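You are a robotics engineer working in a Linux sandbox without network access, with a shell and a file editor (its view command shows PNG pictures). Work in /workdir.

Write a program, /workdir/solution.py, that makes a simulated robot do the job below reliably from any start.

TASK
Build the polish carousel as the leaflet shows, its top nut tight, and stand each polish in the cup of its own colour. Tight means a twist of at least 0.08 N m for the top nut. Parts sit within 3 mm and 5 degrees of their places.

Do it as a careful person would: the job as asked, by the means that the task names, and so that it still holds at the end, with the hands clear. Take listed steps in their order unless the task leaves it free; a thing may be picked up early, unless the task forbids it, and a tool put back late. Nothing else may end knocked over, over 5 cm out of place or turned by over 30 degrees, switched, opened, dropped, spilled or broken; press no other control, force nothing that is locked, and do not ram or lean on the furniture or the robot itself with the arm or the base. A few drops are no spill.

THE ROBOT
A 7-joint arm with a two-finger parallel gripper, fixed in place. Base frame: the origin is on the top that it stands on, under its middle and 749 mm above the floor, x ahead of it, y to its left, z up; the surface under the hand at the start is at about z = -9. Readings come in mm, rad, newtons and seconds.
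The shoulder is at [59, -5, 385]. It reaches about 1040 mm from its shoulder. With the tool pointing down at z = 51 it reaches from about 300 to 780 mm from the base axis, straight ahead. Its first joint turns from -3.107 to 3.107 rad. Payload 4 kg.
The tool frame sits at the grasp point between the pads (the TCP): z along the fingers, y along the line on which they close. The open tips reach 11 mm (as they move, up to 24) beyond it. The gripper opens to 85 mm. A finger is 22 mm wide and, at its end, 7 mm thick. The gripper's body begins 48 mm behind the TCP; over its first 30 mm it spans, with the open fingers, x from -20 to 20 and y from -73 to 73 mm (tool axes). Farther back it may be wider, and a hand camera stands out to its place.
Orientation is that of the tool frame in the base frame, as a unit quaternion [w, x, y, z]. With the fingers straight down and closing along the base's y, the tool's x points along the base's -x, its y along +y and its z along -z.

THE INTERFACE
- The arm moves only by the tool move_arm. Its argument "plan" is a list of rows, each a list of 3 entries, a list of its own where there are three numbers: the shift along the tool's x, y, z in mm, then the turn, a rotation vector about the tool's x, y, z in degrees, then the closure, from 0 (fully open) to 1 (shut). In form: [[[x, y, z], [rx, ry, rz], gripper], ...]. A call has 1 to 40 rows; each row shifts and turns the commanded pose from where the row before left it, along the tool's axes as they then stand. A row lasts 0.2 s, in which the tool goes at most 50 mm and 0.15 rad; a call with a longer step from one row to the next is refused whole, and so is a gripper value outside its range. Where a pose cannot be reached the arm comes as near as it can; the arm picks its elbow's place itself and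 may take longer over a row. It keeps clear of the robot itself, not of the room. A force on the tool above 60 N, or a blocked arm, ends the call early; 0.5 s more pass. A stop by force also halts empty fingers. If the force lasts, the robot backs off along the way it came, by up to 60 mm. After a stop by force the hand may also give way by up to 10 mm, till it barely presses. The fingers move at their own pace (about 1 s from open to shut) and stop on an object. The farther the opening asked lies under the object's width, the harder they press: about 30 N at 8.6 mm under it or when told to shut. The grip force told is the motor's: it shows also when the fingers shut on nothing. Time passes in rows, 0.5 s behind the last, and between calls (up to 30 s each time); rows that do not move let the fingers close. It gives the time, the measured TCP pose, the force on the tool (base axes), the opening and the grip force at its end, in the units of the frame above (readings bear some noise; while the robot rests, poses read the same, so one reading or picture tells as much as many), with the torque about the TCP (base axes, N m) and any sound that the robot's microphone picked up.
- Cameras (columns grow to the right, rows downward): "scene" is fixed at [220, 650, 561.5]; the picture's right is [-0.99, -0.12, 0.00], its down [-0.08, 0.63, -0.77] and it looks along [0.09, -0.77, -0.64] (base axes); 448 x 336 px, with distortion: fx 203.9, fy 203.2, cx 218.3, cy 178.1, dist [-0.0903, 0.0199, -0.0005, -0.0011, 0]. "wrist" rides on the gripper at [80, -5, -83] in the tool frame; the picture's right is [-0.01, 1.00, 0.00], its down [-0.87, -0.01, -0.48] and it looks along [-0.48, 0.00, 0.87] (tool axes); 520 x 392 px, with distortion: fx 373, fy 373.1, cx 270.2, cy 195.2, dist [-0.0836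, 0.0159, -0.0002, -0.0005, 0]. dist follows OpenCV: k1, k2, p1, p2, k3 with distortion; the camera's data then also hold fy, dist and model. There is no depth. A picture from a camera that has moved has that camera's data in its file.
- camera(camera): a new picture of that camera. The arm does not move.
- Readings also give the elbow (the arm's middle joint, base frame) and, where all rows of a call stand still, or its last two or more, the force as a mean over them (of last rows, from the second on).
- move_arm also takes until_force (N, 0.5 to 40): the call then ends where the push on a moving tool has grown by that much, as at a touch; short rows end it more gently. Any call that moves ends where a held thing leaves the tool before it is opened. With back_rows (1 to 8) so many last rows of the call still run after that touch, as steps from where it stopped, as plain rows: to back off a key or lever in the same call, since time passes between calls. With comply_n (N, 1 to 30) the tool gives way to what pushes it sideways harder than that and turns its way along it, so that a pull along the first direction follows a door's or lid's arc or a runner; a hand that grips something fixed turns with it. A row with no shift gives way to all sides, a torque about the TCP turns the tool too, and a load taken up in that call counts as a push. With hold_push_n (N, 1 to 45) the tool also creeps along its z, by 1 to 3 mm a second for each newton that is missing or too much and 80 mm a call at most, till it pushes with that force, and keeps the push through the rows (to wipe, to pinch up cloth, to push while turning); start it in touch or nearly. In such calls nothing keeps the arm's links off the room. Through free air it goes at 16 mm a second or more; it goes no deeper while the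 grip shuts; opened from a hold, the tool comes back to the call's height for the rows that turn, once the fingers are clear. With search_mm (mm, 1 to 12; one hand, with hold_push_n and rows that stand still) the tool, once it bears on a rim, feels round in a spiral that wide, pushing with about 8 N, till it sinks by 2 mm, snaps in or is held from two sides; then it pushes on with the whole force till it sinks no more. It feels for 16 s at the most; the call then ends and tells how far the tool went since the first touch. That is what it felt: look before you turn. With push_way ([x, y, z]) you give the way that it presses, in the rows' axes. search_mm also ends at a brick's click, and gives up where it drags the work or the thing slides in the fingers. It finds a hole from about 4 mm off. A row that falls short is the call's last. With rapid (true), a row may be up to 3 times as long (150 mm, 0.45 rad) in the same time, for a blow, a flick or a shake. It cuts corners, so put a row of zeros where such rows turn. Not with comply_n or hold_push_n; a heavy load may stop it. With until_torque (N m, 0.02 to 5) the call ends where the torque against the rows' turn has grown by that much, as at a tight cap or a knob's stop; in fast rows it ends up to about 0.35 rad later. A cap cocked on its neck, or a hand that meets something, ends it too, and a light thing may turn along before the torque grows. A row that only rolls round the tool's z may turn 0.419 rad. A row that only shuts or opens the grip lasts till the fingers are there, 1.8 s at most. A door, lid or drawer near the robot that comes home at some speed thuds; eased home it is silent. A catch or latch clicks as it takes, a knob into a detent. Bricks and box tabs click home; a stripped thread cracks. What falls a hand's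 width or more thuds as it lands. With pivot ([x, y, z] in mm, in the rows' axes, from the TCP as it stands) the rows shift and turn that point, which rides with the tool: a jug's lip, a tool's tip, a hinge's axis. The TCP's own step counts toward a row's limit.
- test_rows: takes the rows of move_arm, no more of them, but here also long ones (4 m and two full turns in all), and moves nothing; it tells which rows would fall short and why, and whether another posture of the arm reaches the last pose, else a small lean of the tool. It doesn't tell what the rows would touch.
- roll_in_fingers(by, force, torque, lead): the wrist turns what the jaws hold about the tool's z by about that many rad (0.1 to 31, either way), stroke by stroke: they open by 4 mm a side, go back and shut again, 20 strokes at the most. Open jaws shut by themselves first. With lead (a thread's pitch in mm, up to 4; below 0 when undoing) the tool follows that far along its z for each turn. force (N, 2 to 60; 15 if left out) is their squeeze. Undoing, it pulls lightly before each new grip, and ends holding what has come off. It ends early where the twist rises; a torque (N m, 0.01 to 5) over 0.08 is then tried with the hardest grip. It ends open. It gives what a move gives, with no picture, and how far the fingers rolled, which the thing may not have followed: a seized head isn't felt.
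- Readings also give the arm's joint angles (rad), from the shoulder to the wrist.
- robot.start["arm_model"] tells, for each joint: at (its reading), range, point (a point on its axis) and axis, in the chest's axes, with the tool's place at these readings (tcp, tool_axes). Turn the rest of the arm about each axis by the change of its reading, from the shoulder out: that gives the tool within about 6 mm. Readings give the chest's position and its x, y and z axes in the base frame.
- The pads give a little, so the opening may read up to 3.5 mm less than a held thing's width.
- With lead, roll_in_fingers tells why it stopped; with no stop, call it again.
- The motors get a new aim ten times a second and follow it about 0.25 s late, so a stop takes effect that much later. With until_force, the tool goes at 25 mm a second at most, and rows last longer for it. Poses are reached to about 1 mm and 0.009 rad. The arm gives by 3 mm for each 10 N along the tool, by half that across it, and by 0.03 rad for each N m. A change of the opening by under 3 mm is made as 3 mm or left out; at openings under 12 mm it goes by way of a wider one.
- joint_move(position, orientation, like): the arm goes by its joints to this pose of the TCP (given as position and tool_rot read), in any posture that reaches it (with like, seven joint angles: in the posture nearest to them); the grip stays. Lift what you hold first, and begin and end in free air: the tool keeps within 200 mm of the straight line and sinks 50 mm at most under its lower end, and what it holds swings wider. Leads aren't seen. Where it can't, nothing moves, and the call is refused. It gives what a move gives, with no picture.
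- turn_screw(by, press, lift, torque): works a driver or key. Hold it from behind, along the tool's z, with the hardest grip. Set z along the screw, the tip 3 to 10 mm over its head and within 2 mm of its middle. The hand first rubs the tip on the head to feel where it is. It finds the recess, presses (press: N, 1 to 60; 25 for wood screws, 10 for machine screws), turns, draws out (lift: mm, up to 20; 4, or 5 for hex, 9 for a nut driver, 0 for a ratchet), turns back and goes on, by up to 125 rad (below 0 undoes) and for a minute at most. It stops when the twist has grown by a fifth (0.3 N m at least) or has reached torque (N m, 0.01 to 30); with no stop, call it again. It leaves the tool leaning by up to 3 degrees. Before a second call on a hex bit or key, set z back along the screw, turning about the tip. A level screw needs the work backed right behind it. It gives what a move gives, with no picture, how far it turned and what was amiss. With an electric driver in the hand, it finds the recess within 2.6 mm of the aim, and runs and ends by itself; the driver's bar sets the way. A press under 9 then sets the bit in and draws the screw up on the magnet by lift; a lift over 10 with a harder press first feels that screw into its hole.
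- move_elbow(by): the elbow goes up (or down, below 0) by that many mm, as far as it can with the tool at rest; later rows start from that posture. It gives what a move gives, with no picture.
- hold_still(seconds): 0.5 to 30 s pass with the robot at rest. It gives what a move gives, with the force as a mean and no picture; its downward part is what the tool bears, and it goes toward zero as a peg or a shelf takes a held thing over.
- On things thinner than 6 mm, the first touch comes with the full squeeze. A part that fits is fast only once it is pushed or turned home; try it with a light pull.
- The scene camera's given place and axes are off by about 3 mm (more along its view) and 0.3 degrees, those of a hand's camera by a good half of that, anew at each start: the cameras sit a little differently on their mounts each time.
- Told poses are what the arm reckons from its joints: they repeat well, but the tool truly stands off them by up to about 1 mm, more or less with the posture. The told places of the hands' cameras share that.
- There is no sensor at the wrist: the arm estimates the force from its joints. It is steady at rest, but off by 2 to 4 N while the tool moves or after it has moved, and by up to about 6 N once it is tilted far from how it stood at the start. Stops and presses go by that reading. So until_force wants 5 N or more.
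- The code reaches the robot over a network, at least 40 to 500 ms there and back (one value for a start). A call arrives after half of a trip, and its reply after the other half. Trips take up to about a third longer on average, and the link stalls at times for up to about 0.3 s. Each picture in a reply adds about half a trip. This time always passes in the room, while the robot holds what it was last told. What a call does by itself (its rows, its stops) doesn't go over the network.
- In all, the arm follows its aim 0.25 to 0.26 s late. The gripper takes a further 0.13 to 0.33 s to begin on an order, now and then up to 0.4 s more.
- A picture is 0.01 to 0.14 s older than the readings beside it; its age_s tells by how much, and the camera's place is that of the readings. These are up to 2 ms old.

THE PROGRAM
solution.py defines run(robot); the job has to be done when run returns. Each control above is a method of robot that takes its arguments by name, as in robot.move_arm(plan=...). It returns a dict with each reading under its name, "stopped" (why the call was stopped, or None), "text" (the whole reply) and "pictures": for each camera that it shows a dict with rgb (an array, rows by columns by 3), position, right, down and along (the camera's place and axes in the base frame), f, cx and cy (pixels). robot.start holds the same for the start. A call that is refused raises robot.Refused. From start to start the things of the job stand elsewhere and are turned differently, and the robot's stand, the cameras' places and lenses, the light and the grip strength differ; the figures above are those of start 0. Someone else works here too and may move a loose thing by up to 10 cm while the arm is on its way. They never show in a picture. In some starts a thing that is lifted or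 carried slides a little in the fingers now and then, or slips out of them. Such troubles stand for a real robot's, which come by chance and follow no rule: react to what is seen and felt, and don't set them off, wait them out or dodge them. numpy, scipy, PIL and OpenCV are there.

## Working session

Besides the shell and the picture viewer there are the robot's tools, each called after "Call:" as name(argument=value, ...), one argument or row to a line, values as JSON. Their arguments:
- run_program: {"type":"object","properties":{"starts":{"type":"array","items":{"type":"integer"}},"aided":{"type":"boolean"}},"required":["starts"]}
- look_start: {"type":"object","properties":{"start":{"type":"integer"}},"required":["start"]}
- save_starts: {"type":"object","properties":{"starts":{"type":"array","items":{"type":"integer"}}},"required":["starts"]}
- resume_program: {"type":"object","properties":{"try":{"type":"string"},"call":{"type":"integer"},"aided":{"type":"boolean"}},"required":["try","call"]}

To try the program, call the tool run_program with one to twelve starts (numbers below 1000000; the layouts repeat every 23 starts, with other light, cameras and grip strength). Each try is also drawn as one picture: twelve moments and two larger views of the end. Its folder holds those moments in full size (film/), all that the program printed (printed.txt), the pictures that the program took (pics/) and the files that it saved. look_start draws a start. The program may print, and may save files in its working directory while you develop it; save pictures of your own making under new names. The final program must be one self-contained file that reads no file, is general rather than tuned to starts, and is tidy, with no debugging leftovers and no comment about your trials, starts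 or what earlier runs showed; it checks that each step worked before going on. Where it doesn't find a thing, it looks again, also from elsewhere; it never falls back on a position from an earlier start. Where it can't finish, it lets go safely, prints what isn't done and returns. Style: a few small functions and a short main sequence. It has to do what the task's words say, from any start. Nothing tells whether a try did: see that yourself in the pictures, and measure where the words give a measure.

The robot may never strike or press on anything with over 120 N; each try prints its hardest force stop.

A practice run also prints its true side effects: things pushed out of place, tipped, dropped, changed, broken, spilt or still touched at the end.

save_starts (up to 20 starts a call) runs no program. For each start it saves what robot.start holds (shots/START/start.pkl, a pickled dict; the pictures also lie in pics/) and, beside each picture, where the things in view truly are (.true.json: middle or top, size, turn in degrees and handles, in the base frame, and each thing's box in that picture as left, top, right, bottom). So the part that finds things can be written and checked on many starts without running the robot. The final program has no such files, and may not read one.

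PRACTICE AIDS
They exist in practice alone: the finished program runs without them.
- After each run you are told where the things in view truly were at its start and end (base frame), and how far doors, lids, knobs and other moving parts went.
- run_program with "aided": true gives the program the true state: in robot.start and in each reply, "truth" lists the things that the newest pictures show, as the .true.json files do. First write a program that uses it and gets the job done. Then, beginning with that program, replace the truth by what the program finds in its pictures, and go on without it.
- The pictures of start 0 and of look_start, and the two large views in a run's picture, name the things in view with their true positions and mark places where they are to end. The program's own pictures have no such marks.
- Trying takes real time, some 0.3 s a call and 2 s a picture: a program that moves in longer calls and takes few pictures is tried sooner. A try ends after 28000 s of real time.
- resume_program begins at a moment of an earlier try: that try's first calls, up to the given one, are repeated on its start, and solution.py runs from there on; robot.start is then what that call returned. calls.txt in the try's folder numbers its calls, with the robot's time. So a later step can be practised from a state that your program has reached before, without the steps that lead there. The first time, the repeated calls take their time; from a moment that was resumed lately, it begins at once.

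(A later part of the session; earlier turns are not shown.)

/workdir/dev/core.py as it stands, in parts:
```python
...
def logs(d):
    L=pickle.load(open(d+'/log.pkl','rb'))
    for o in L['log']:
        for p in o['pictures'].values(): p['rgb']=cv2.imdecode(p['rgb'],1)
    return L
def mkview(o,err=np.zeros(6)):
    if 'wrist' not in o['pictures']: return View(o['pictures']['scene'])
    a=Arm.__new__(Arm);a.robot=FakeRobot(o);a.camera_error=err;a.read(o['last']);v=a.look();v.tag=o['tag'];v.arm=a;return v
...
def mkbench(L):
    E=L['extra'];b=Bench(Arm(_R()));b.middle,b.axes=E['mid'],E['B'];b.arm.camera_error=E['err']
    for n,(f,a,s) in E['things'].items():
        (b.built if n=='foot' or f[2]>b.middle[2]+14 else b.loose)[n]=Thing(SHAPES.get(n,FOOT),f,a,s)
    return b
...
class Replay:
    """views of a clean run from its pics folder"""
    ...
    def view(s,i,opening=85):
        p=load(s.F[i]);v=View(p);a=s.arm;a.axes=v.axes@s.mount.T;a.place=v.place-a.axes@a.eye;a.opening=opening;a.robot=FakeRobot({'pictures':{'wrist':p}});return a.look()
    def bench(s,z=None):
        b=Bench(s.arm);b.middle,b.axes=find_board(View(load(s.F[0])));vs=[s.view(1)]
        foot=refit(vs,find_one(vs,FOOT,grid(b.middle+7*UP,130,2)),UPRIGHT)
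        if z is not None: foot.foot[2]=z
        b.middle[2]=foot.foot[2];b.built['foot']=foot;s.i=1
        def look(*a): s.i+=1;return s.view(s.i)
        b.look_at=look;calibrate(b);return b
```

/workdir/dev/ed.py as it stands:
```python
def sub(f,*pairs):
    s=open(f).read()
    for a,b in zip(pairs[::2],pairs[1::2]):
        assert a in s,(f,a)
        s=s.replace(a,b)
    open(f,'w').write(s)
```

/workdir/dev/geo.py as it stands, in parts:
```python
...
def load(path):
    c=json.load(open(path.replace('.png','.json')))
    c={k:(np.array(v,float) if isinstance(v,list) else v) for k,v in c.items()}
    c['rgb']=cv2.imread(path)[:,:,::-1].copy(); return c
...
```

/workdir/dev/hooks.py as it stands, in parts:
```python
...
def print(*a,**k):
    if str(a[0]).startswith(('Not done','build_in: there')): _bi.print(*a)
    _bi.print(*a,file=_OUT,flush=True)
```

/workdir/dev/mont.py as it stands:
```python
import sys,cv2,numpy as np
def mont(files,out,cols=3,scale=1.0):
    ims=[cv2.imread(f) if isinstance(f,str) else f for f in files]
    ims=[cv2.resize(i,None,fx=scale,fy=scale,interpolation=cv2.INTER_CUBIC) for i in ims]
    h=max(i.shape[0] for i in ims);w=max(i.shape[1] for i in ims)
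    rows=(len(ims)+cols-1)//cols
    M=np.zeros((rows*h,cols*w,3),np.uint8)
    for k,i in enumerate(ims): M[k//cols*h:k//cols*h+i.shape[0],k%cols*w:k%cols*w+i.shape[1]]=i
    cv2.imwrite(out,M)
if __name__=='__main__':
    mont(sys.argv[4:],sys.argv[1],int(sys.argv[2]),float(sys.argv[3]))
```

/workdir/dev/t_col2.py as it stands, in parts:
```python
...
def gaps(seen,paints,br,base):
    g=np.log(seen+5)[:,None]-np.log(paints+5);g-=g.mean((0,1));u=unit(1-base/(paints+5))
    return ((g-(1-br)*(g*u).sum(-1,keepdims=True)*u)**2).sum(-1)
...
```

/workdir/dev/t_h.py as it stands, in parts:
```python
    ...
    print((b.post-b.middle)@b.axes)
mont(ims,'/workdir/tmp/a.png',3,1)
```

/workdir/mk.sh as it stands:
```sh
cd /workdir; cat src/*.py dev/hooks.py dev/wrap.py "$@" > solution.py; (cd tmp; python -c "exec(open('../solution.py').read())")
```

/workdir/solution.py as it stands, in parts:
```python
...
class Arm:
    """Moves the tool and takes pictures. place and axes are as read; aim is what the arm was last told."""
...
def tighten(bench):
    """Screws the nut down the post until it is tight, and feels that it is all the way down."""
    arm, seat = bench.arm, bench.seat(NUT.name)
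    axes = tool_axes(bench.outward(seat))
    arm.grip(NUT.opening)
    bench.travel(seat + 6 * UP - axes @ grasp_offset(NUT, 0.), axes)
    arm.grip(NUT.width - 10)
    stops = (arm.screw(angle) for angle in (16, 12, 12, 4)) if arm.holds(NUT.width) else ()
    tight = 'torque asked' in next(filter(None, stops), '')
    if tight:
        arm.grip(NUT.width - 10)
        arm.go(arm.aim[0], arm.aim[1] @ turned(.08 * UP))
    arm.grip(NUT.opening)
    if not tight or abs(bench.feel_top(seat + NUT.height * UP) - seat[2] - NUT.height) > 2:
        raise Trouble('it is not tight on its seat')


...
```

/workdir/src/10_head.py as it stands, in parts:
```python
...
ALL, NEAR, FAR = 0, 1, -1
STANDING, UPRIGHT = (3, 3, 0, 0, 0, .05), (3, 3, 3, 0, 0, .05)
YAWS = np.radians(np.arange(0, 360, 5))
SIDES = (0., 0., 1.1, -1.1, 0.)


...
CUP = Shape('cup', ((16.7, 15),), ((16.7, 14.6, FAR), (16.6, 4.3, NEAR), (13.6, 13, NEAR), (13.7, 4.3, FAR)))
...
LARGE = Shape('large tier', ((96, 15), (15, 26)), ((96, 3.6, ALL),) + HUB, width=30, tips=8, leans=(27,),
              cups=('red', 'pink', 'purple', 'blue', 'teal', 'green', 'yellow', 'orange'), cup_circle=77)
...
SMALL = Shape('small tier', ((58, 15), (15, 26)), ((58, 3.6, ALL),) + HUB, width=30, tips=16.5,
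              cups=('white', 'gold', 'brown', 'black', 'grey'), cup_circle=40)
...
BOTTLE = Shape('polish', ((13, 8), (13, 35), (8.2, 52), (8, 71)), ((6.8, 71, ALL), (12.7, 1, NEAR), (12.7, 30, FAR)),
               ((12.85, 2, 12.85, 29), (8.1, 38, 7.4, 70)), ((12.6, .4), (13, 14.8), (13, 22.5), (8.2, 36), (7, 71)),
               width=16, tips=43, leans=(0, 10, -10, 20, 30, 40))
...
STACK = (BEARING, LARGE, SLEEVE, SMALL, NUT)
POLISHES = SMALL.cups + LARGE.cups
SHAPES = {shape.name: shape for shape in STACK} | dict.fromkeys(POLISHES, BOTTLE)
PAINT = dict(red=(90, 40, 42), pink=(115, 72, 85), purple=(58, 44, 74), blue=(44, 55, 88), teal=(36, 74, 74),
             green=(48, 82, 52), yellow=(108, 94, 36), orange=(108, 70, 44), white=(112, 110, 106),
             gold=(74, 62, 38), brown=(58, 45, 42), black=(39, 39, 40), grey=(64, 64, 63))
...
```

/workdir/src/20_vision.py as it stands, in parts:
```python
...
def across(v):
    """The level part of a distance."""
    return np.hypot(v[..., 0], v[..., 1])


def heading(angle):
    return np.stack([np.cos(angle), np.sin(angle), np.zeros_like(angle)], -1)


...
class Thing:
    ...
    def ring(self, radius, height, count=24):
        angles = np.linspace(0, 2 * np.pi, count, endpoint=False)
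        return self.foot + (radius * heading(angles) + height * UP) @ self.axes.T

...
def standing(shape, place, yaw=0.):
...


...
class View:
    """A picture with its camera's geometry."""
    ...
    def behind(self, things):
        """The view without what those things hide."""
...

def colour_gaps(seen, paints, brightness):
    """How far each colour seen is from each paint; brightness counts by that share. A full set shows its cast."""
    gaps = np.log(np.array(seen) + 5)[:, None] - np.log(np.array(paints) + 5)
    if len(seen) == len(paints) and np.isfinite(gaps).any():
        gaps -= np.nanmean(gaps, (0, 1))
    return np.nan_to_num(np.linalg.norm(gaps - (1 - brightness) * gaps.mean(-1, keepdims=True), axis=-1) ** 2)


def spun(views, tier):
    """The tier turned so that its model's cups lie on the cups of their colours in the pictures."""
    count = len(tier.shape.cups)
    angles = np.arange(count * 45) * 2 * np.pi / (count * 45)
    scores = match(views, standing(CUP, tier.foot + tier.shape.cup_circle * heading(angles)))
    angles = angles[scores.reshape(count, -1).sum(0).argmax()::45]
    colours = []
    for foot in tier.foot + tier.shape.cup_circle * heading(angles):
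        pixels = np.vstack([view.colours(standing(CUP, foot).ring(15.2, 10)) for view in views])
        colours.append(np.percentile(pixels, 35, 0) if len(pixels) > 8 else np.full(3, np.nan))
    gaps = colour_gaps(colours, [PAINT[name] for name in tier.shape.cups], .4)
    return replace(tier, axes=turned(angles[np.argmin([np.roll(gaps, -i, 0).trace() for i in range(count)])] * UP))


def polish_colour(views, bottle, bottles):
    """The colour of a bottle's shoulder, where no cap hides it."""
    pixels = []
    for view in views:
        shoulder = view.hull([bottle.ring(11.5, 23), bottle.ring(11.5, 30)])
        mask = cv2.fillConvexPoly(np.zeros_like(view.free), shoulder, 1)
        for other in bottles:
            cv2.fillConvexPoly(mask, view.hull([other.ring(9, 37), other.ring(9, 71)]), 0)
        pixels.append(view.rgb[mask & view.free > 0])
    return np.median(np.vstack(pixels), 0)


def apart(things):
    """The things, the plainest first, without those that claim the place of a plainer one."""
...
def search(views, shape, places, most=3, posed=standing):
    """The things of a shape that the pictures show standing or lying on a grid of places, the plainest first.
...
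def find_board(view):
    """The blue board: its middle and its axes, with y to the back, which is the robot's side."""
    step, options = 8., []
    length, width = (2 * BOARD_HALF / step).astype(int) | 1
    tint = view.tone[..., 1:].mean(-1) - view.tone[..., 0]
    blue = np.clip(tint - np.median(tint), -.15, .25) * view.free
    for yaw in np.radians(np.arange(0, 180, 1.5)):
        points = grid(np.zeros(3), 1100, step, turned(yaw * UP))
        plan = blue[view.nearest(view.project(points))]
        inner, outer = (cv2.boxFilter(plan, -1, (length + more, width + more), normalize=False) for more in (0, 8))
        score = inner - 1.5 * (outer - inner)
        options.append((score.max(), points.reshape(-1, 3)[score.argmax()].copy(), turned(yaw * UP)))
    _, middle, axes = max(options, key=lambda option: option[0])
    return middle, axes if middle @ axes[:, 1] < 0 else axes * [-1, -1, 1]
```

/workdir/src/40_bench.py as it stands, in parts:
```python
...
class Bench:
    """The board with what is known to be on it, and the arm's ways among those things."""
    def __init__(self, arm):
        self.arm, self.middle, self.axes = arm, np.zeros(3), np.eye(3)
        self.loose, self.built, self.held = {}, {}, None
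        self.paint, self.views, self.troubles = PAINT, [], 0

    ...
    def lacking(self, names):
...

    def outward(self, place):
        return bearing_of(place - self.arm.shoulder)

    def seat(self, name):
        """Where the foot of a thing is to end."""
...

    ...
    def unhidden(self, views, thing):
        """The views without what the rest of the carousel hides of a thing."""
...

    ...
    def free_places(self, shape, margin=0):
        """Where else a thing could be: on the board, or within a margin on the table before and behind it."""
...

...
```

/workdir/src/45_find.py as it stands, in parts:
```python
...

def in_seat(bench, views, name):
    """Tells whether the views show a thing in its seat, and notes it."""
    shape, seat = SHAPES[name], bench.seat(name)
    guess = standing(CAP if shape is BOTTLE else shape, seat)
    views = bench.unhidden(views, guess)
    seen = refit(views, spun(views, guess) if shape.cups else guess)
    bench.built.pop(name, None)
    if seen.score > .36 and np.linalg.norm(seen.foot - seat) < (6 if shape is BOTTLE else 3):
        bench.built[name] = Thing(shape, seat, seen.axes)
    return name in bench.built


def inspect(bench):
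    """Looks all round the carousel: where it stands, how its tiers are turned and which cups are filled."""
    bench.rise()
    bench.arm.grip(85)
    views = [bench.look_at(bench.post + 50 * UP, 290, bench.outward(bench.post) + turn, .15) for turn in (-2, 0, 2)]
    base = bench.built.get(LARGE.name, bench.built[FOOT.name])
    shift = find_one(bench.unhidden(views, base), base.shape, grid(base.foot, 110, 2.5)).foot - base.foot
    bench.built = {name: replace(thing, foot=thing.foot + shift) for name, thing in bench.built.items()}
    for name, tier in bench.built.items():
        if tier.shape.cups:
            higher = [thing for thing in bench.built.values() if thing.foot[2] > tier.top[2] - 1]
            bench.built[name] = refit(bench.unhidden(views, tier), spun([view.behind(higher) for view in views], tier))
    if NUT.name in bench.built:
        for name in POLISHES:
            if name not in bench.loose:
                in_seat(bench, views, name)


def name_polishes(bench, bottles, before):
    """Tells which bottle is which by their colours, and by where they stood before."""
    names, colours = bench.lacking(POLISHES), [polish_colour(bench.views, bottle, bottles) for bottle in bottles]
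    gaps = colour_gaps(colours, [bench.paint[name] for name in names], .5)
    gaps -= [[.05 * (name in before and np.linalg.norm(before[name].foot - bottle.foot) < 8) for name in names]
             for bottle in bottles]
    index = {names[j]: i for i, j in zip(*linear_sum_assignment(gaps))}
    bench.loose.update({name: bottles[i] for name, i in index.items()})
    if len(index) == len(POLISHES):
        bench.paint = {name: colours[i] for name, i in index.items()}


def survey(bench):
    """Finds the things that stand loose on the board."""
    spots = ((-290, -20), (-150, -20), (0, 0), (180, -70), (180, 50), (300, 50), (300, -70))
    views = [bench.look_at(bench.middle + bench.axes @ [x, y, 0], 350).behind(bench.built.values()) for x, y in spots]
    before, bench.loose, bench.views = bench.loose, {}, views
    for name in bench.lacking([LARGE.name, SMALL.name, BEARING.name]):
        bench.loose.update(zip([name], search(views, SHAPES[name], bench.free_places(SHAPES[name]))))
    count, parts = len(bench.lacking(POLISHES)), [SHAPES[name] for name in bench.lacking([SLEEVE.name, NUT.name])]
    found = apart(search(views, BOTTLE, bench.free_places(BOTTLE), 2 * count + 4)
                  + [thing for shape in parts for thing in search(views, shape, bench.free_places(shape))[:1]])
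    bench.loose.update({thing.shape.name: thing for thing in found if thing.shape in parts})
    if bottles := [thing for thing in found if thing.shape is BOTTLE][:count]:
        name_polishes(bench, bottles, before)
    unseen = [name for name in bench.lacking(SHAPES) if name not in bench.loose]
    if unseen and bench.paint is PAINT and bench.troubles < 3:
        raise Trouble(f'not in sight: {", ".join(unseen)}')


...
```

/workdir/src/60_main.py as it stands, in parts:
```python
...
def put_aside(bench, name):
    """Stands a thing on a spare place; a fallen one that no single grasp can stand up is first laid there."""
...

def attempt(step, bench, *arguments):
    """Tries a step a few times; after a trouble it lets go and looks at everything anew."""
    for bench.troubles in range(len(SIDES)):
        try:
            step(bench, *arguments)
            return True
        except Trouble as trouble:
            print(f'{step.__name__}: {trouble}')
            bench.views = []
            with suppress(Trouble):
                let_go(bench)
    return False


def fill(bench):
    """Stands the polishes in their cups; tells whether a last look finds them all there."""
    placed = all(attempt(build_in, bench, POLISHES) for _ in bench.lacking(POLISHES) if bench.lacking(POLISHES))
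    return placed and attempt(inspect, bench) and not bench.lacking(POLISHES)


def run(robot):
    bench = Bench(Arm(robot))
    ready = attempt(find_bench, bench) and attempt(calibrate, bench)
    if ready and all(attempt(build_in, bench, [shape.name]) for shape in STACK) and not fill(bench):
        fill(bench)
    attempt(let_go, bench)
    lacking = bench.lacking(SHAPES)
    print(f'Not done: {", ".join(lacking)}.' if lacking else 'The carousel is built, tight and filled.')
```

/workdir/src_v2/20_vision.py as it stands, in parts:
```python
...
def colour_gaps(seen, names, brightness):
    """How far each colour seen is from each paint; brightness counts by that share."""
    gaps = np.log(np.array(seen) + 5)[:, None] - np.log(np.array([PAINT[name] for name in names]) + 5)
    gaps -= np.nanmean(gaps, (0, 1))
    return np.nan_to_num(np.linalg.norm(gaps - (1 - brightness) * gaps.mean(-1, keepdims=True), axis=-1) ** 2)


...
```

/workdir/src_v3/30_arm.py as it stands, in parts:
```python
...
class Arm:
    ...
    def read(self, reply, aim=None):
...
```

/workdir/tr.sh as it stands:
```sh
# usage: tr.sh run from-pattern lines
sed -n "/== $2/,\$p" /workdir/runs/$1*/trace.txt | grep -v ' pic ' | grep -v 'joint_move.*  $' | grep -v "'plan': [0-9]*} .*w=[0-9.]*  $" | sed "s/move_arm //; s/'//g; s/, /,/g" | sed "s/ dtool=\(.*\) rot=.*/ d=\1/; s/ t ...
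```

```bash
cd /workdir && rm -rf src_v4 && cp -r src src_v4 && cat > tmp/e.py <<'E'
import sys,re;sys.path.insert(0,'dev')
from ed import sub
s=open('src/10_head.py').read();old=s[s.index('PAINT = dict'):s.index('BOARD_HALF')]
sub('src/10_head.py',old,"""PAINT = dict(red=(125, 51, 54), pink=(165, 97, 118), purple=(83, 59, 108), blue=(54, 70, 120), teal=(49, 112, 110),
             green=(57, 105, 63), yellow=(167, 144, 52), orange=(167, 95, 55), white=(177, 171, 161),
             gold=(110, 88, 52), brown=(74, 56, 52), black=(46, 48, 50), grey=(87, 87, 87))
""")
sub('src/20_vision.py',
'''def colour_gaps(seen, paints, brightness):
    """How far each colour seen is from each paint; brightness counts by that share. A full set shows its cast."""''',
'''def colour_gaps(seen, paints):
    """How far each colour seen is from each paint; brightness counts little. A full set shows its cast."""''',
"gaps - (1 - brightness) * gaps.mean","gaps - .67 * gaps.mean",
"for name in tier.shape.cups], .4)","for name in tier.shape.cups])",
'''"""The colour of a bottle's shoulder, where no cap hides it."""''','''"""The colour of the lit side of a bottle's shoulder, where no cap hides it."""''',
"    return np.median(np.vstack(pixels), 0)\n","    return shade(pixels, 85)\n",
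'''    colours = []
    for foot in tier.foot + tier.shape.cup_circle * heading(angles):
        pixels = np.vstack([view.colours(standing(CUP, foot).ring(15.2, 10)) for view in views])
        colours.append(np.percentile(pixels, 35, 0) if len(pixels) > 8 else np.full(3, np.nan))
''','''    colours = [shade([view.colours(standing(CUP, foot).ring(15.2, 10)) for view in views], 35)
               for foot in tier.foot + tier.shape.cup_circle * heading(angles)]
''',
"def colour_gaps(",'''def shade(patches, percentile):
    """A darker or lighter colour of some patches of pixels; unknown if they are too small."""
    pixels = np.vstack(patches)
    return np.percentile(pixels, percentile, 0) if len(pixels) > 8 else np.full(3, np.nan)


def colour_gaps(''')
sub('src/40_bench.py',"self.paint, self.views, self.troubles = PAINT, [], 0","self.paint, self.views, self.mixed, self.troubles = PAINT, [], [], 0")
sub('src/45_find.py',"for name in names], .5)","for name in names])",
'''def inspect(bench):
    """Looks all round the carousel: where it stands, how its tiers are turned and which cups are filled."""''',
'''def mixed_up(bench, views):
    """The cups of the full carousel that hold a polish of another colour."""
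    bottles = [bench.built[name] for name in POLISHES]
    colours = [polish_colour(bench.unhidden(views, bottle), bottle, bottles) for bottle in bottles]
    pairs = zip(*linear_sum_assignment(colour_gaps(colours, [PAINT[name] for name in POLISHES])))
    return [POLISHES[cup] for cup, paint in pairs if cup != paint]


def inspect(bench):
    """Looks all round the carousel: where it stands, how its tiers are turned and what its cups hold."""''',
"""                in_seat(bench, views, name)
""","""                in_seat(bench, views, name)
    bench.mixed = [] if bench.lacking(POLISHES) else mixed_up(bench, views)
""",
"""    found = apart(search(views, BOTTLE, bench.free_places(BOTTLE), 2 * count + 4)""",
"""    rest = [view.behind(bench.loose.values()) for view in views]
    found = apart(search(rest, BOTTLE, bench.free_places(BOTTLE), 2 * count + 4)""")
sub('src/60_main.py','''def attempt(step''','''def unmix(bench):
    """Takes out the polishes that stand in the wrong cups, to be told apart anew."""
    while bench.mixed:
        name = bench.mixed.pop()
        bench.loose[name], bench.paint = bench.built.pop(name), PAINT
        put_aside(bench, name)
    bench.loose.clear()


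def attempt(step''',
'''"""Stands the polishes in their cups; tells whether a last look finds them all there."""''','''"""Stands the polishes in their cups; tells whether a last look finds each in its own."""''',
"and not bench.lacking(POLISHES)\n","and not bench.lacking(POLISHES) + bench.mixed\n",
"""and not fill(bench):
""","""and not fill(bench):
        attempt(unmix, bench)
""",
"lacking = bench.lacking(SHAPES)\n","lacking = bench.lacking(SHAPES) + bench.mixed\n")
E
python tmp/e.py && cat > dev/t_all.py <<'E'
import sys;sys.path.insert(0,'/workdir/dev')
import core
from core import *
D=sorted(glob.glob('runs/02[57]*')+glob.glob('runs/018*')+['runs/031_start119']+glob.glob('runs/032*'))[int(sys.argv[1])::2]
M=[];cg=core.colour_gaps
def spy(a,b):
    g=cg(a,b)
    if len(b) in(5,8): c=np.sort([np.roll(g,-i,0).trace() for i in range(len(g))]);M.append(c[:2])
    return g
core.colour_gaps=spy
for d in D:
    if '032' in d:
        R=Replay(d);b=R.bench({'120':3.6,'121':5.7,'122':6.6,'123':4.4,'124':9.8,'126':4.4}[d[-3:]]);R.i=8;last=[R.view(i) for i in(-3,-2,-1)]
    else:
        L=logs(d);E=L['extra'];os_=[o for o in L['log'] if o['tag']=='survey'][:7]
        b=mkbench(L);full=len(b.built)==19;b.built={'foot':b.built['foot']};b.loose={};it=iter(os_);b.look_at=lambda *a:mkview(next(it),E['err'])
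        last=[mkview(o,E['err']) for o in L['log'] if o['tag']=='inspect'][-3:] if full else None
    old=pickle.load(open(f'tmp/col_{d[-3:]}.pkl','rb'));survey(b)
    out=[d[-3:],'misnamed',[n for n,t in old['loose'].items() if across(t.foot-b.loose[n].foot)>3]]
    M.clear()
    for s in (LARGE,SMALL): spun(b.views,b.loose[s.name])
    out+=['spun loose',*M]
    if last:
        b.loose={}
        for s in STACK: b.built[s.name]=standing(s,b.seat(s.name))
        it=iter(last);b.look_at=lambda *a:next(it);b.rise=lambda:0;b.arm.grip=lambda w:0;inspect(b);out+=['full',*M[-2:],len(b.built),b.mixed]
    print(*out,flush=True)
E
(python dev/t_all.py 0 > tmp/o1.txt 2>&1 & python dev/t_all.py 1 > tmp/o2.txt 2>&1; wait); cat tmp/o1.txt tmp/o2.txt
```

```text
105 misnamed [] spun loose [0.06 2.16] [0.02 0.74]
107 misnamed [] spun loose [0.07 2.  ] [0.03 0.89]
109 misnamed [] spun loose [0.07 2.  ] [0.01 0.79]
111 misnamed [] spun loose [0.06 2.16] [0.02 0.86] full [0.67 2.17] [0.09 0.74] 19 []
113 misnamed [] spun loose [0.09 2.12] [0.04 0.89] full [0.52 2.19] [0.09 0.78] 19 []
115 misnamed [] spun loose [0.06 1.79] [0.02 0.82]
117 misnamed [] spun loose [0.08 1.91] [0.02 0.78] full [1.09 1.91] [0.1  0.56] 19 []
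103 misnamed [] spun loose [0.04 1.96] [0.02 0.71] full [0.77 1.86] [0.09 0.63] 19 []
119 misnamed [] spun loose [0.05 1.83] [0.02 0.85] full [0.44 2.31] [0.08 0.59] 19 []
121 misnamed [] spun loose [0.07 1.87] [0.02 0.75] full [0.93 2.03] [0.07 0.68] 19 []
123 misnamed [] spun loose [0.09 1.93] [0.01 0.78] full [0.81 2.35] [0.1  0.59] 19 []
126 misnamed [] spun loose [0.06 2.06] [0.02 0.79] full [1.15 2.01] [0.16 0.57] 19 ['brown', 'black', 'grey', 'teal']
106 misnamed [] spun loose [0.16 1.68] [0.02 0.86]
108 misnamed [] spun loose [0.05 2.  ] [0.02 0.93]
110 misnamed [] spun loose [0.07 2.03] [0.02 0.75]
112 misnamed [] spun loose [0.08 2.02] [0.02 0.72]
114 misnamed [] spun loose [0.2  2.43] [0.03 0.87] full [0.86 2.44] [0.11 0.68] 19 []
116 misnamed [] spun loose [0.05 2.27] [0.03 0.79] full [0.81 1.89] [0.13 0.65] 19 []
118 misnamed [] spun loose [0.04 2.16] [0.02 0.83] full [0.65 1.89] [0.09 0.5 ] 19 []
104 misnamed [] spun loose [0.07 1.93] [0.01 0.76] full [0.79 1.84] [0.08 0.77] 19 []
120 misnamed [] spun loose [0.1  2.37] [0.02 0.85] full [0.69 2.08] [0.13 0.54] 19 []
122 misnamed [] spun loose [0.05 2.03] [0.02 0.78] full [0.76 1.86] [0.05 0.67] 19 []
124 misnamed [] spun loose [0.07 1.99] [0.03 0.82] full [0.61 2.56] [0.1  0.74] 19 []
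```

```bash
cd /workdir && cat > dev/x2.py <<'E'
_np=name_polishes
def name_polishes(bench,bottles,before):
    _np(bench,bottles,before)
    if len(bottles)==13 and not before:
        for d in (bench.loose,bench.paint):
            d['teal'],d['grey']=d['grey'],d['teal'];d['gold'],d['orange']=d['orange'],d['gold']
_um=unmix
def unmix(bench):
    _bi.print('UNMIX',bench.mixed);_um(bench)
E
sh mk.sh dev/x2.py && echo built
```

```text
built
```

Call:
run_program(
  starts=[126,127],
  aided=true,
)

```text
start 126: the program ran to its end; ended at 1467 s after 666 calls; force stops 0; side effects: none; picture: runs/033_start126/film.png
truly, at the start (base frame, mm): bronze bearing middle [584.0, 28.0, 9.0], turned -126.0 degrees; spacer sleeve middle [610.0, 67.0, 21.0], turned 75.0 degrees; red display polish middle [307.0, 473.0, 40.0], turned -124.0 degrees; orange display polish middle [455.0, 499.0, 40.0], turned -131.0 degrees; yellow display polish middle [380.0, 523.0, 40.0], turned -23.0 degrees; green display polish middle [515.0, 507.0, 40.0], turned 113.0 degrees; teal display polish middle [320.0, 555.0, 40.0], turned -92.0 degrees; blue display polish middle [373.0, 481.0, 40.0], turned -3.0 degrees; purple display polish middle [445.0, 647.0, 40.0], turned -107.0 degrees; pink display polish middle [460.0, 561.0, 40.0], turned 111.0 degrees; large tier middle [433.0, 66.0, 17.0], turned 123.0 degrees; white display polish middle [501.0, 657.0, 40.0], turned 114.0 degrees; grey display polish middle [505.0, 567.0, 40.0], turned 87.0 degrees; black display polish middle [519.0, 611.0, 40.0], turned 1.0 degrees; brown display polish middle [342.0, 642.0, 40.0], turned 71.0 degrees; gold display polish middle [345.0, 596.0, 40.0], turned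 -9.0 degrees
truly, at the end (base frame, mm): red display polish middle [517.0, 348.0, 70.0], turned -175.0 degrees; orange display polish middle [506.0, 290.0, 70.0], turned 178.0 degrees; yellow display polish middle [455.0, 258.0, 70.0], turned -163.0 degrees; green display polish middle [398.0, 271.0, 70.0], turned 118.0 degrees; teal display polish middle [367.0, 321.0, 70.0], turned 59.0 degrees; blue display polish middle [379.0, 378.0, 70.0], turned 82.0 degrees; purple display polish middle [428.0, 410.0, 70.0], turned 114.0 degrees; pink display polish middle [487.0, 398.0, 70.0], turned 123.0 degrees; large tier middle [442.0, 334.0, 42.0], turned 100.0 degrees; white display polish middle [480.0, 346.0, 130.0], turned 89.0 degrees; grey display polish middle [464.0, 302.0, 130.0], turned -20.0 degrees; black display polish middle [418.0, 303.0, 130.0], turned -13.0 degrees; brown display polish middle [405.0, 348.0, 130.0], turned 6.0 degrees; gold display polish middle [443.0, 376.0, 130.0], turned -16.0 degrees; small tier middle [442.0, 335.0, 102.0], turned 106.0 degrees; top nut middle [442.0, 335.0, 127.0], turned 132.0 degrees
UNMIX ['gold', 'grey', 'teal', 'orange']
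#263 slid gold [215.   40.7 124.8] tilt 0
#320 slid grey [101.5   3.3 144. ] tilt 0
#415 slid teal [ 306.4 -103.4  119.9] tilt 0
#472 slid orange [  59.5 -224.5   63.8] tilt 0

start 127: the program ran to its end; ended at 1535 s after 782 calls; force stops 0; side effects: none; picture: runs/033_start127/film.png
truly, at the start (base frame, mm): bronze bearing middle [578.0, -162.0, 12.0], turned -106.0 degrees; spacer sleeve middle [612.0, -70.0, 25.0], turned 22.0 degrees; red display polish middle [640.0, 389.0, 43.0], turned 38.0 degrees; orange display polish middle [414.0, 394.0, 43.0], turned 144.0 degrees; yellow display polish middle [681.0, 441.0, 43.0], turned 72.0 degrees; green display polish middle [501.0, 341.0, 43.0], turned 114.0 degrees; teal display polish middle [518.0, 532.0, 43.0], turned 127.0 degrees; blue display polish middle [490.0, 416.0, 43.0], turned -133.0 degrees; purple display polish middle [580.0, 491.0, 43.0], turned -139.0 degrees; pink display polish middle [648.0, 343.0, 43.0], turned 70.0 degrees; large tier middle [436.0, -63.0, 21.0], turned 107.0 degrees; white display polish middle [539.0, 465.0, 43.0], turned -102.0 degrees; grey display polish middle [426.0, 449.0, 43.0], turned -6.0 degrees; black display polish middle [575.0, 384.0, 43.0], turned 157.0 degrees; brown display polish middle [670.0, 498.0, 43.0], turned -111.0 degrees; gold display polish middle [605.0, 412.0, 43.0], turned -35.0 degrees
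truly, at the end (base frame, mm): red display polish middle [598.0, 188.0, 73.0], turned -121.0 degrees; orange display polish middle [572.0, 136.0, 73.0], turned 88.0 degrees; yellow display polish middle [517.0, 117.0, 73.0], turned 124.0 degrees; green display polish middle [464.0, 142.0, 73.0], turned 112.0 degrees; teal display polish middle [534.0, 156.0, 133.0], turned 173.0 degrees; blue display polish middle [470.0, 250.0, 73.0], turned -51.0 degrees; purple display polish middle [526.0, 270.0, 73.0], turned -55.0 degrees; pink display polish middle [579.0, 244.0, 73.0], turned 85.0 degrees; large tier middle [521.0, 193.0, 46.0], turned 87.0 degrees; white display polish middle [561.0, 194.0, 133.0], turned -117.0 degrees; grey display polish middle [444.0, 198.0, 73.0], turned 125.0 degrees; black display polish middle [489.0, 169.0, 133.0], turned 171.0 degrees; brown display polish middle [488.0, 216.0, 133.0], turned -142.0 degrees; gold display polish middle [533.0, 231.0, 133.0], turned -26.0 degrees; small tier middle [521.0, 193.0, 106.0], turned 92.0 degrees; top nut middle [522.0, 193.0, 131.0], turned 110.0 degrees
#376 carry_over purple: stopped in row 5: the held thing left the tool; the commanded pose is now the measured one
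UNMIX ['gold', 'grey', 'teal', 'orange']
#652 set_down: stopped in row 4: the held thing left the tool; the commanded pose is now the measured one
UNMIX ['gold', 'grey']
Not done: grey, teal.
#265 slid gold [  56.8 -109.9  125.7] tilt 0
#322 slid grey [401.8 -45.8 198.4] tilt 0
#376 carry_over purple heard thud
#440 slid teal [  67.1 -306.5   65.7] tilt 0
#463 lower green spiral
#500 slid orange [  64.8 -146.    64.3] tilt 0
```

```bash
cd /workdir && cat > tmp/e.py <<'E'
import sys,re;sys.path.insert(0,'dev')
from ed import sub
s=open('src/60_main.py').read()
open('src/60_main.py','w').write(s[:s.index('def fill(')]+'''def fill(bench):
    """Stands the polishes in their cups, and puts right what a last look finds amiss."""
    for _ in range(3):
        if bench.mixed:
            attempt(unmix, bench)
        placed = all(attempt(build_in, bench, POLISHES) for _ in bench.lacking(POLISHES) if bench.lacking(POLISHES))
        if placed and attempt(inspect, bench) and not bench.amiss():
            return


def run(robot):
    bench = Bench(Arm(robot))
    ready = attempt(find_bench, bench) and attempt(calibrate, bench)
    if ready and all(attempt(build_in, bench, [shape.name]) for shape in STACK):
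        fill(bench)
    attempt(let_go, bench)
    print(f'Not done: {", ".join(bench.amiss())}.' if bench.amiss() else 'The carousel is built, tight and filled.')
''')
sub('src/40_bench.py',"    def outward(self","    def amiss(self):\n        return self.lacking(SHAPES) + self.mixed\n\n    def outward(self")
sub('src/10_head.py',"""STANDING, UPRIGHT = (3, 3, 0, 0, 0, .05), (3, 3, 3, 0, 0, .05)
""","""STANDING, UPRIGHT = (3, 3, 0, 0, 0, .05), (3, 3, 3, 0, 0, .05)  # how freely a fit may shift and turn a thing
""","SIDES = (0., 0., 1.1, -1.1, 0.)\n","SIDES = (0., 0., 1.1, -1.1, 0.)  # the side that each attempt at a step looks from\n")
for f,t in (('20_vision','Geometry and pictures'),('30_arm','The arm'),('40_bench','The bench'),('45_find','Finding things'),('50_steps','Handling things'),('60_main','The job')):
    s=open(f'src/{f}.py').read();assert s.startswith('\n\n')
    open(f'src/{f}.py','w').write(f'\n\n# {t}\n\n'+s[2:])
E
python tmp/e.py && cat src/*.py > solution.py && python -c "import solution" && awk 'length>120{print FNR": "length}' solution.py; python - <<'E'
import re,ast
s=open('/workdir/solution.py').read();t=ast.parse(s)
names=[n.name for n in ast.walk(t) if isinstance(n,(ast.FunctionDef,ast.ClassDef))]+[x.id for n in t.body if isinstance(n,ast.Assign) for x in ast.walk(n.targets[0]) if isinstance(x,ast.Name)]
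print('unused',[n for n in names if len(re.findall(r'\b'+n+r'\b',s))<2])
print('longest',sorted(((n.end_lineno-n.lineno+1,n.name) for n in ast.walk(t) if isinstance(n,ast.FunctionDef)),reverse=True)[:4])
import sys;sys.path.insert(0,'/workdir/dev')
from core import *
for d in ('033_start126','033_start127','031_start119','031_start107'):
    L=logs('/workdir/runs/'+d);y=[(t['yaw'],t['centre'][2]) for o in L['log'] for t in o['truth'] if t['name']=='top nut' and t['centre'][2]-L['extra']['mid'][2]>115 and o['tag']=='inspect']
    tr=open(f'/workdir/runs/{d}/trace.txt').read();tr=tr[tr.rindex('== tighten'):].split('\n');k=[i for i,l in enumerate(tr) if 'torque asked' in l][0]
    print(d,'nut yaw,z after tightening',y[0],'at end',y[-1],'Mz',[re.search(r'Mz=(\S+)',l)[1] for l in tr[k:k+4]]);last=tr[k]
print(last[-230:])
E
```

```text
unused ['run']
longest [(27, 'outline'), (22, 'take'), (20, 'push_home'), (18, 'lower')]Traceback (most recent call last):
  File "<stdin>", line 11, in <module>
IndexError: list index out of range
```

```bash
cd /workdir && python - <<'E'
import re,sys;sys.path.insert(0,'/workdir/dev')
from core import *
for d in ('033_start126','033_start127','031_start119','031_start107'):
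    L=logs('/workdir/runs/'+d);tr=open(f'/workdir/runs/{d}/trace.txt').read();tr=tr[tr.rindex('== tighten'):].split('\n');k=[i for i,l in enumerate(tr) if 'torque asked' in l][0];n=int(re.search(r'#(\d+)',tr[k])[1])
    y=[(o['n'],t['yaw'],t['centre'][2]) for o in L['log'] for t in o['truth'] if t['name']=='top nut' and o['n']>n]
    print(d,'tightened at',n,'nut (call,yaw,z)',y[:1],y[-1:],'Mz',[re.search(r'Mz=(\S+)',l)[1] for l in tr[k:k+4]]);last=tr[k]
print(last[-200:])
E
```

```text
033_start126 tightened at 211 nut (call,yaw,z) [] [] Mz ['-0.08', '-0.16', '-0.01', '-0.08']
033_start127 tightened at 213 nut (call,yaw,z) [] [] Mz ['0.01', '0.02', '0.17', '-0.04']
031_start119 tightened at 374 nut (call,yaw,z) [] [] Mz ['0.11', '0.11', '0.47', '0.14']
031_start107 tightened at 320 nut (call,yaw,z) [] [] Mz ['0.13', '0.1', '0.42', '0.18']
force': 20, 'torque': 0.16, 'lead': 1.25} t=824.0 p=[443.2, 314.8, 148.2] F=[-1.9, -2.0, 4.4] Mz=0.13 w=39.6 the twist at the wrist rose to the torque asked for {'fingers rolled': 6.318, 'strokes': 4}
```

Call:
run_program(
  starts=[128,129,130,131,132],
)

```text
start 128: the program ran to its end; ended at 1009 s after 505 calls; force stops 0; side effects: none; picture: runs/034_start128/film.png
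truly, at the start (base frame, mm): bronze bearing middle [599.0, 10.0, 8.0], turned 137.0 degrees; spacer sleeve middle [598.0, 85.0, 20.0], turned 118.0 degrees; red display polish middle [588.0, 541.0, 39.0], turned -137.0 degrees; orange display polish middle [506.0, 556.0, 39.0], turned 104.0 degrees; yellow display polish middle [554.0, 488.0, 39.0], turned -114.0 degrees; green display polish middle [335.0, 573.0, 39.0], turned 121.0 degrees; teal display polish middle [562.0, 589.0, 39.0], turned 109.0 degrees; blue display polish middle [355.0, 481.0, 39.0], turned 139.0 degrees; purple display polish middle [413.0, 523.0, 39.0], turned 80.0 degrees; pink display polish middle [476.0, 647.0, 39.0], turned -137.0 degrees; large tier middle [441.0, 60.0, 16.0], turned 118.0 degrees; white display polish middle [411.0, 675.0, 39.0], turned -28.0 degrees; grey display polish middle [441.0, 477.0, 39.0], turned 114.0 degrees; black display polish middle [439.0, 590.0, 39.0], turned -78.0 degrees; brown display polish middle [574.0, 662.0, 39.0], turned 164.0 degrees; gold display polish middle [513.0, 512.0, 39.0], turned 100.0 degrees
truly, at the end (base frame, mm): red display polish middle [551.0, 332.0, 69.0], turned 1.0 degrees; orange display polish middle [531.0, 276.0, 69.0], turned -168.0 degrees; yellow display polish middle [479.0, 250.0, 69.0], turned -67.0 degrees; green display polish middle [423.0, 269.0, 69.0], turned 103.0 degrees; teal display polish middle [397.0, 323.0, 69.0], turned 63.0 degrees; blue display polish middle [415.0, 378.0, 69.0], turned -148.0 degrees; purple display polish middle [469.0, 405.0, 69.0], turned 124.0 degrees; pink display polish middle [524.0, 385.0, 69.0], turned -75.0 degrees; large tier middle [473.0, 327.0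, 41.0], turned 94.0 degrees; white display polish middle [514.0, 332.0, 129.0], turned -51.0 degrees; grey display polish middle [489.0, 291.0, 129.0], turned 178.0 degrees; black display polish middle [443.0, 301.0, 129.0], turned -91.0 degrees; brown display polish middle [439.0, 348.0, 129.0], turned 91.0 degrees; gold display polish middle [482.0, 366.0, 129.0], turned 86.0 degrees; small tier middle [473.0, 328.0, 101.0], turned 96.0 degrees; top nut middle [473.0, 328.0, 127.0], turned 126.0 degrees
The carousel is built, tight and filled.

start 129: the program ran to its end; ended at 1168 s after 498 calls; force stops 0; side effects: none; picture: runs/034_start129/film.png
truly, at the start (base frame, mm): bronze bearing middle [804.0, -71.0, 16.0], turned -85.0 degrees; spacer sleeve middle [750.0, -52.0, 28.0], turned 154.0 degrees; red display polish middle [283.0, 209.0, 47.0], turned -3.0 degrees; orange display polish middle [325.0, 363.0, 47.0], turned -75.0 degrees; yellow display polish middle [358.0, 308.0, 47.0], turned 83.0 degrees; green display polish middle [482.0, 277.0, 47.0], turned 51.0 degrees; teal display polish middle [397.0, 416.0, 47.0], turned -66.0 degrees; blue display polish middle [352.0, 257.0, 47.0], turned 57.0 degrees; purple display polish middle [314.0, 272.0, 47.0], turned -45.0 degrees; pink display polish middle [311.0, 153.0, 47.0], turned -175.0 degrees; large tier middle [641.0, -132.0, 24.0], turned 154.0 degrees; white display polish middle [433.0, 327.0, 47.0], turned -64.0 degrees; grey display polish middle [365.0, 194.0, 47.0], turned -73.0 degrees; black display polish middle [277.0, 320.0, 47.0], turned 42.0 degrees; brown display polish middle [443.0, 373.0, 47.0], turned -16.0 degrees; gold display polish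 middle [434.0, 254.0, 47.0], turned 114.0 degrees
truly, at the end (base frame, mm): red display polish middle [568.0, 155.0, 77.0], turned -5.0 degrees; orange display polish middle [589.0, 99.0, 77.0], turned -138.0 degrees; yellow display polish middle [562.0, 46.0, 77.0], turned -10.0 degrees; green display polish middle [506.0, 26.0, 77.0], turned -79.0 degrees; teal display polish middle [454.0, 50.0, 77.0], turned 105.0 degrees; blue display polish middle [435.0, 106.0, 77.0], turned 14.0 degrees; purple display polish middle [460.0, 159.0, 77.0], turned 88.0 degrees; pink display polish middle [515.0, 180.0, 77.0], turned -116.0 degrees; large tier middle [511.0, 103.0, 49.0], turned 132.0 degrees; white display polish middle [539.0, 132.0, 137.0], turned -84.0 degrees; grey display polish middle [546.0, 85.0, 137.0], turned -134.0 degrees; black display polish middle [504.0, 63.0, 137.0], turned 80.0 degrees; brown display polish middle [471.0, 97.0, 137.0], turned -44.0 degrees; gold display polish middle [493.0, 138.0, 137.0], turned 40.0 degrees; small tier middle [511.0, 103.0, 109.0], turned 135.0 degrees; top nut middle [511.0, 103.0, 135.0], turned 108.0 degrees
The carousel is built, tight and filled.

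start 130: the program ran to its end; ended at 1019 s after 492 calls; force stops 0; side effects: none; picture: runs/034_start130/film.png
truly, at the start (base frame, mm): bronze bearing middle [591.0, -1.0, 13.0], turned -158.0 degrees; spacer sleeve middle [556.0, 70.0, 26.0], turned -137.0 degrees; red display polish middle [380.0, 532.0, 44.0], turned 73.0 degrees; orange display polish middle [532.0, 481.0, 44.0], turned 54.0 degrees; yellow display polish middle [403.0, 649.0, 44.0], turned 155.0 degrees; green display polish middle [375.0, 462.0, 44.0], turned 165.0 degrees; teal display polish middle [504.0, 658.0, 44.0], turned -180.0 degrees; blue display polish middle [454.0, 491.0, 44.0], turned -175.0 degrees; purple display polish middle [375.0, 601.0, 44.0], turned 138.0 degrees; pink display polish middle [467.0, 547.0, 44.0], turned 76.0 degrees; large tier middle [417.0, 47.0, 22.0], turned 120.0 degrees; white display polish middle [508.0, 599.0, 44.0], turned -9.0 degrees; grey display polish middle [312.0, 565.0, 44.0], turned -169.0 degrees; black display polish middle [322.0, 463.0, 44.0], turned -106.0 degrees; brown display polish middle [430.0, 619.0, 44.0], turned 169.0 degrees; gold display polish middle [551.0, 533.0, 44.0], turned -94.0 degrees
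truly, at the end (base frame, mm): red display polish middle [520.0, 325.0, 74.0], turned 20.0 degrees; orange display polish middle [503.0, 268.0, 74.0], turned -31.0 degrees; yellow display polish middle [453.0, 239.0, 74.0], turned -170.0 degrees; green display polish middle [395.0, 255.0, 74.0], turned 160.0 degrees; teal display polish middle [367.0, 307.0, 74.0], turned 135.0 degrees; blue display polish middle [383.0, 363.0, 74.0], turned -84.0 degrees; purple display polish middle [434.0, 392.0, 74.0], turned 173.0 degrees; pink display polish middle [491.0, 376.0, 74.0], turned 68.0 degrees; large tier middle [444.0, 316.0, 47.0], turned 97.0 degrees; white display polish middle [483.0, 316.0, 134.0], turned -36.0 degrees; grey display polish middle [456.0, 277.0, 134.0], turned 87.0 degrees; black display polish middle [412.0, 292.0, 134.0], turned -111.0 degrees; brown display polish middle [411.0, 339.0, 134.0], turned 61.0 degrees; gold display polish middle [456.0, 353.0, 134.0], turned -47.0 degrees; small tier middle [444.0, 316.0, 107.0], turned 90.0 degrees; top nut middle [444.0, 315.0, 132.0], turned 123.0 degrees
The carousel is built, tight and filled.

start 131: the program ran to its end; ended at 1038 s after 490 calls; force stops 0; side effects: none; picture: runs/034_start131/film.png
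truly, at the start (base frame, mm): bronze bearing middle [796.0, -70.0, 10.0], turned 99.0 degrees; spacer sleeve middle [754.0, -11.0, 22.0], turned 146.0 degrees; red display polish middle [495.0, 313.0, 41.0], turned 174.0 degrees; orange display polish middle [457.0, 327.0, 41.0], turned -10.0 degrees; yellow display polish middle [312.0, 232.0, 41.0], turned 23.0 degrees; green display polish middle [400.0, 431.0, 41.0], turned 69.0 degrees; teal display polish middle [371.0, 324.0, 41.0], turned -154.0 degrees; blue display polish middle [338.0, 195.0, 41.0], turned 0.0 degrees; purple display polish middle [322.0, 281.0, 41.0], turned -51.0 degrees; pink display polish middle [293.0, 337.0, 41.0], turned -135.0 degrees; large tier middle [651.0, -118.0, 18.0], turned 154.0 degrees; white display polish middle [432.0, 379.0, 41.0], turned 33.0 degrees; grey display polish middle [409.0, 273.0, 41.0], turned -18.0 degrees; black display polish middle [408.0, 217.0, 41.0], turned -166.0 degrees; brown display polish middle [367.0, 373.0, 41.0], turned 55.0 degrees; gold display polish middle [352.0, 240.0, 41.0], turned -69.0 degrees
truly, at the end (base frame, mm): red display polish middle [580.0, 165.0, 71.0], turned -151.0 degrees; orange display polish middle [596.0, 108.0, 71.0], turned -55.0 degrees; yellow display polish middle [567.0, 57.0, 71.0], turned -77.0 degrees; green display polish middle [510.0, 41.0, 71.0], turned -78.0 degrees; teal display polish middle [459.0, 71.0, 71.0], turned 23.0 degrees; blue display polish middle [444.0, 128.0, 71.0], turned -174.0 degrees; purple display polish middle [474.0, 178.0, 71.0], turned 32.0 degrees; pink display polish middle [530.0, 194.0, 71.0], turned -106.0 degrees; large tier middle [520.0, 118.0, 43.0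], turned 128.0 degrees; white display polish middle [550.0, 145.0, 131.0], turned 4.0 degrees; grey display polish middle [556.0, 98.0, 131.0], turned -123.0 degrees; black display polish middle [512.0, 79.0, 131.0], turned -110.0 degrees; brown display polish middle [480.0, 115.0, 131.0], turned 22.0 degrees; gold display polish middle [504.0, 156.0, 131.0], turned -143.0 degrees; small tier middle [520.0, 118.0, 103.0], turned 131.0 degrees; top nut middle [520.0, 118.0, 129.0], turned 109.0 degrees
The carousel is built, tight and filled.

start 132: the program ran to its end; ended at 4021 s after 1589 calls; force stops 0; side effects: carousel purple broken; picture: runs/034_start132/film.png
truly, at the start (base frame, mm): bronze bearing middle [792.0, -164.0, 7.0], turned -69.0 degrees; spacer sleeve middle [744.0, -115.0, 20.0], turned 90.0 degrees; red display polish middle [348.0, 177.0, 38.0], turned -31.0 degrees; orange display polish middle [381.0, 237.0, 38.0], turned 108.0 degrees; yellow display polish middle [364.0, 131.0, 38.0], turned -103.0 degrees; green display polish middle [280.0, 207.0, 38.0], turned -29.0 degrees; teal display polish middle [437.0, 258.0, 38.0], turned 99.0 degrees; blue display polish middle [314.0, 303.0, 38.0], turned -82.0 degrees; purple display polish middle [347.0, 374.0, 38.0], turned -48.0 degrees; pink display polish middle [252.0, 266.0, 38.0], turned -36.0 degrees; large tier middle [626.0, -200.0, 16.0], turned 154.0 degrees; white display polish middle [411.0, 290.0, 38.0], turned 50.0 degrees; grey display polish middle [470.0, 199.0, 38.0], turned -179.0 degrees; black display polish middle [392.0, 187.0, 38.0], turned -154.0 degrees; brown display polish middle [314.0, 89.0, 38.0], turned 104.0 degrees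; gold display polish middle [294.0, 167.0, 38.0], turned -11.0 degrees
truly, at the end (base frame, mm): red display polish middle [558.0, 87.0, 68.0], turned -57.0 degrees; orange display polish middle [574.0, 31.0, 68.0], turned 68.0 degrees; yellow display polish middle [548.0, -22.0, 68.0], turned 179.0 degrees; green display polish middle [492.0, -40.0, 68.0], turned -170.0 degrees; teal display polish middle [439.0, -13.0, 68.0], turned -76.0 degrees; blue display polish middle [422.0, 44.0, 68.0], turned -137.0 degrees; pink display polish middle [505.0, 114.0, 68.0], turned -6.0 degrees; large tier middle [498.0, 37.0, 41.0], turned 130.0 degrees; white display polish middle [527.0, 66.0, 128.0], turned -31.0 degrees; grey display polish middle [533.0, 19.0, 128.0], turned 127.0 degrees; black display polish middle [492.0, -2.0, 128.0], turned 117.0 degrees; brown display polish middle [459.0, 31.0, 128.0], turned 106.0 degrees; gold display polish middle [481.0, 73.0, 128.0], turned -142.0 degrees; small tier middle [498.0, 37.0, 101.0], turned 135.0 degrees; top nut middle [498.0, 37.0, 126.0], turned -172.0 degrees; carousel board middle [498.0, 37.0, 6.0], turned 129.0 degrees
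build_in: stopped in row 4: the held thing left the tool; the commanded pose is now the measured one
build_in: it is not in its seat
build_in: it is not in its seat
build_in: it is not in its seat
build_in: it is not in its seat
build_in: it is not in its seat
build_in: it is not in its seat
build_in: it is not in its seat
build_in: it is not in its seat
build_in: it is not in its seat
build_in: it is not in its seat
build_in: it is not in its seat
build_in: it is not in its seat
build_in: it is not in its seat
build_in: it is not in its seat
build_in: it is not in its seat
Not done: purple.
```

```bash
cd /workdir && python - <<'E'
import sys;sys.path.insert(0,'/workdir/dev')
from core import *
R=Replay('runs/034_start132');print(R.C[60:85])
print(' '.join(l.split()[0]+':'+l.split()[1]+l.split()[3][0] for l in open('runs/034_start132/calls.txt') if 366<=int(l.split()[0])<=392))
E
ls runs/034_start132/film
```

```text
[320, 326, 331, 334, 339, 345, 350, 353, 358, 364, 369, 372, 380, 383, 386, 389, 392, 395, 398, 401, 404, 407, 411, 414, 419]
366:806.6m 367:811.1j 368:813.1m 369:813.3c 370:814.3m 371:816.6m 372:816.8c 373:818.2m 374:819.7m 375:821.2m 376:822.8m 377:824.6m 378:831.9j 379:832.7m 380:832.9c 381:840.5j 382:841.3m 383:841.5c 384:848.8j 385:849.7m 386:849.9c 387:857.4j 388:858.2m 389:858.4c 390:861.1j 391:862.0m 392:862.1c
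00_0s.png
01_64s.png
02_172s.png
03_274s.png
04_521s.png
05_1002s.png
06_1247s.png
07_1725s.png
08_2146s.png
09_2647s.png
10_3686s.png
11_4021s.png
```

```bash
cd /workdir && python - <<'E'
import sys;sys.path.insert(0,'/workdir/dev')
from core import *
R=Replay('runs/034_start132');P=dict(zip(R.C,R.F))
for c in (369,372):
    v=R.view(R.C.index(c),30);print(c,R.arm.place,np.degrees(np.arcsin(R.arm.axes[2,0])))
b=Bench(R.arm);b.middle,b.axes=find_board(View(load(R.F[0])));print((np.array([347,374,3])-b.middle)@b.axes)
mont([P[369],P[372],P[407],'runs/034_start132/film/05_1002s.png'],'tmp/a.png',2,1)
E
```

```text
369 [348.99 375.69 127.51] 0.011691203890772786
372 [349.2  375.74  72.22] -0.0038164718761889813
[352.28 -89.04   3.  ]
```

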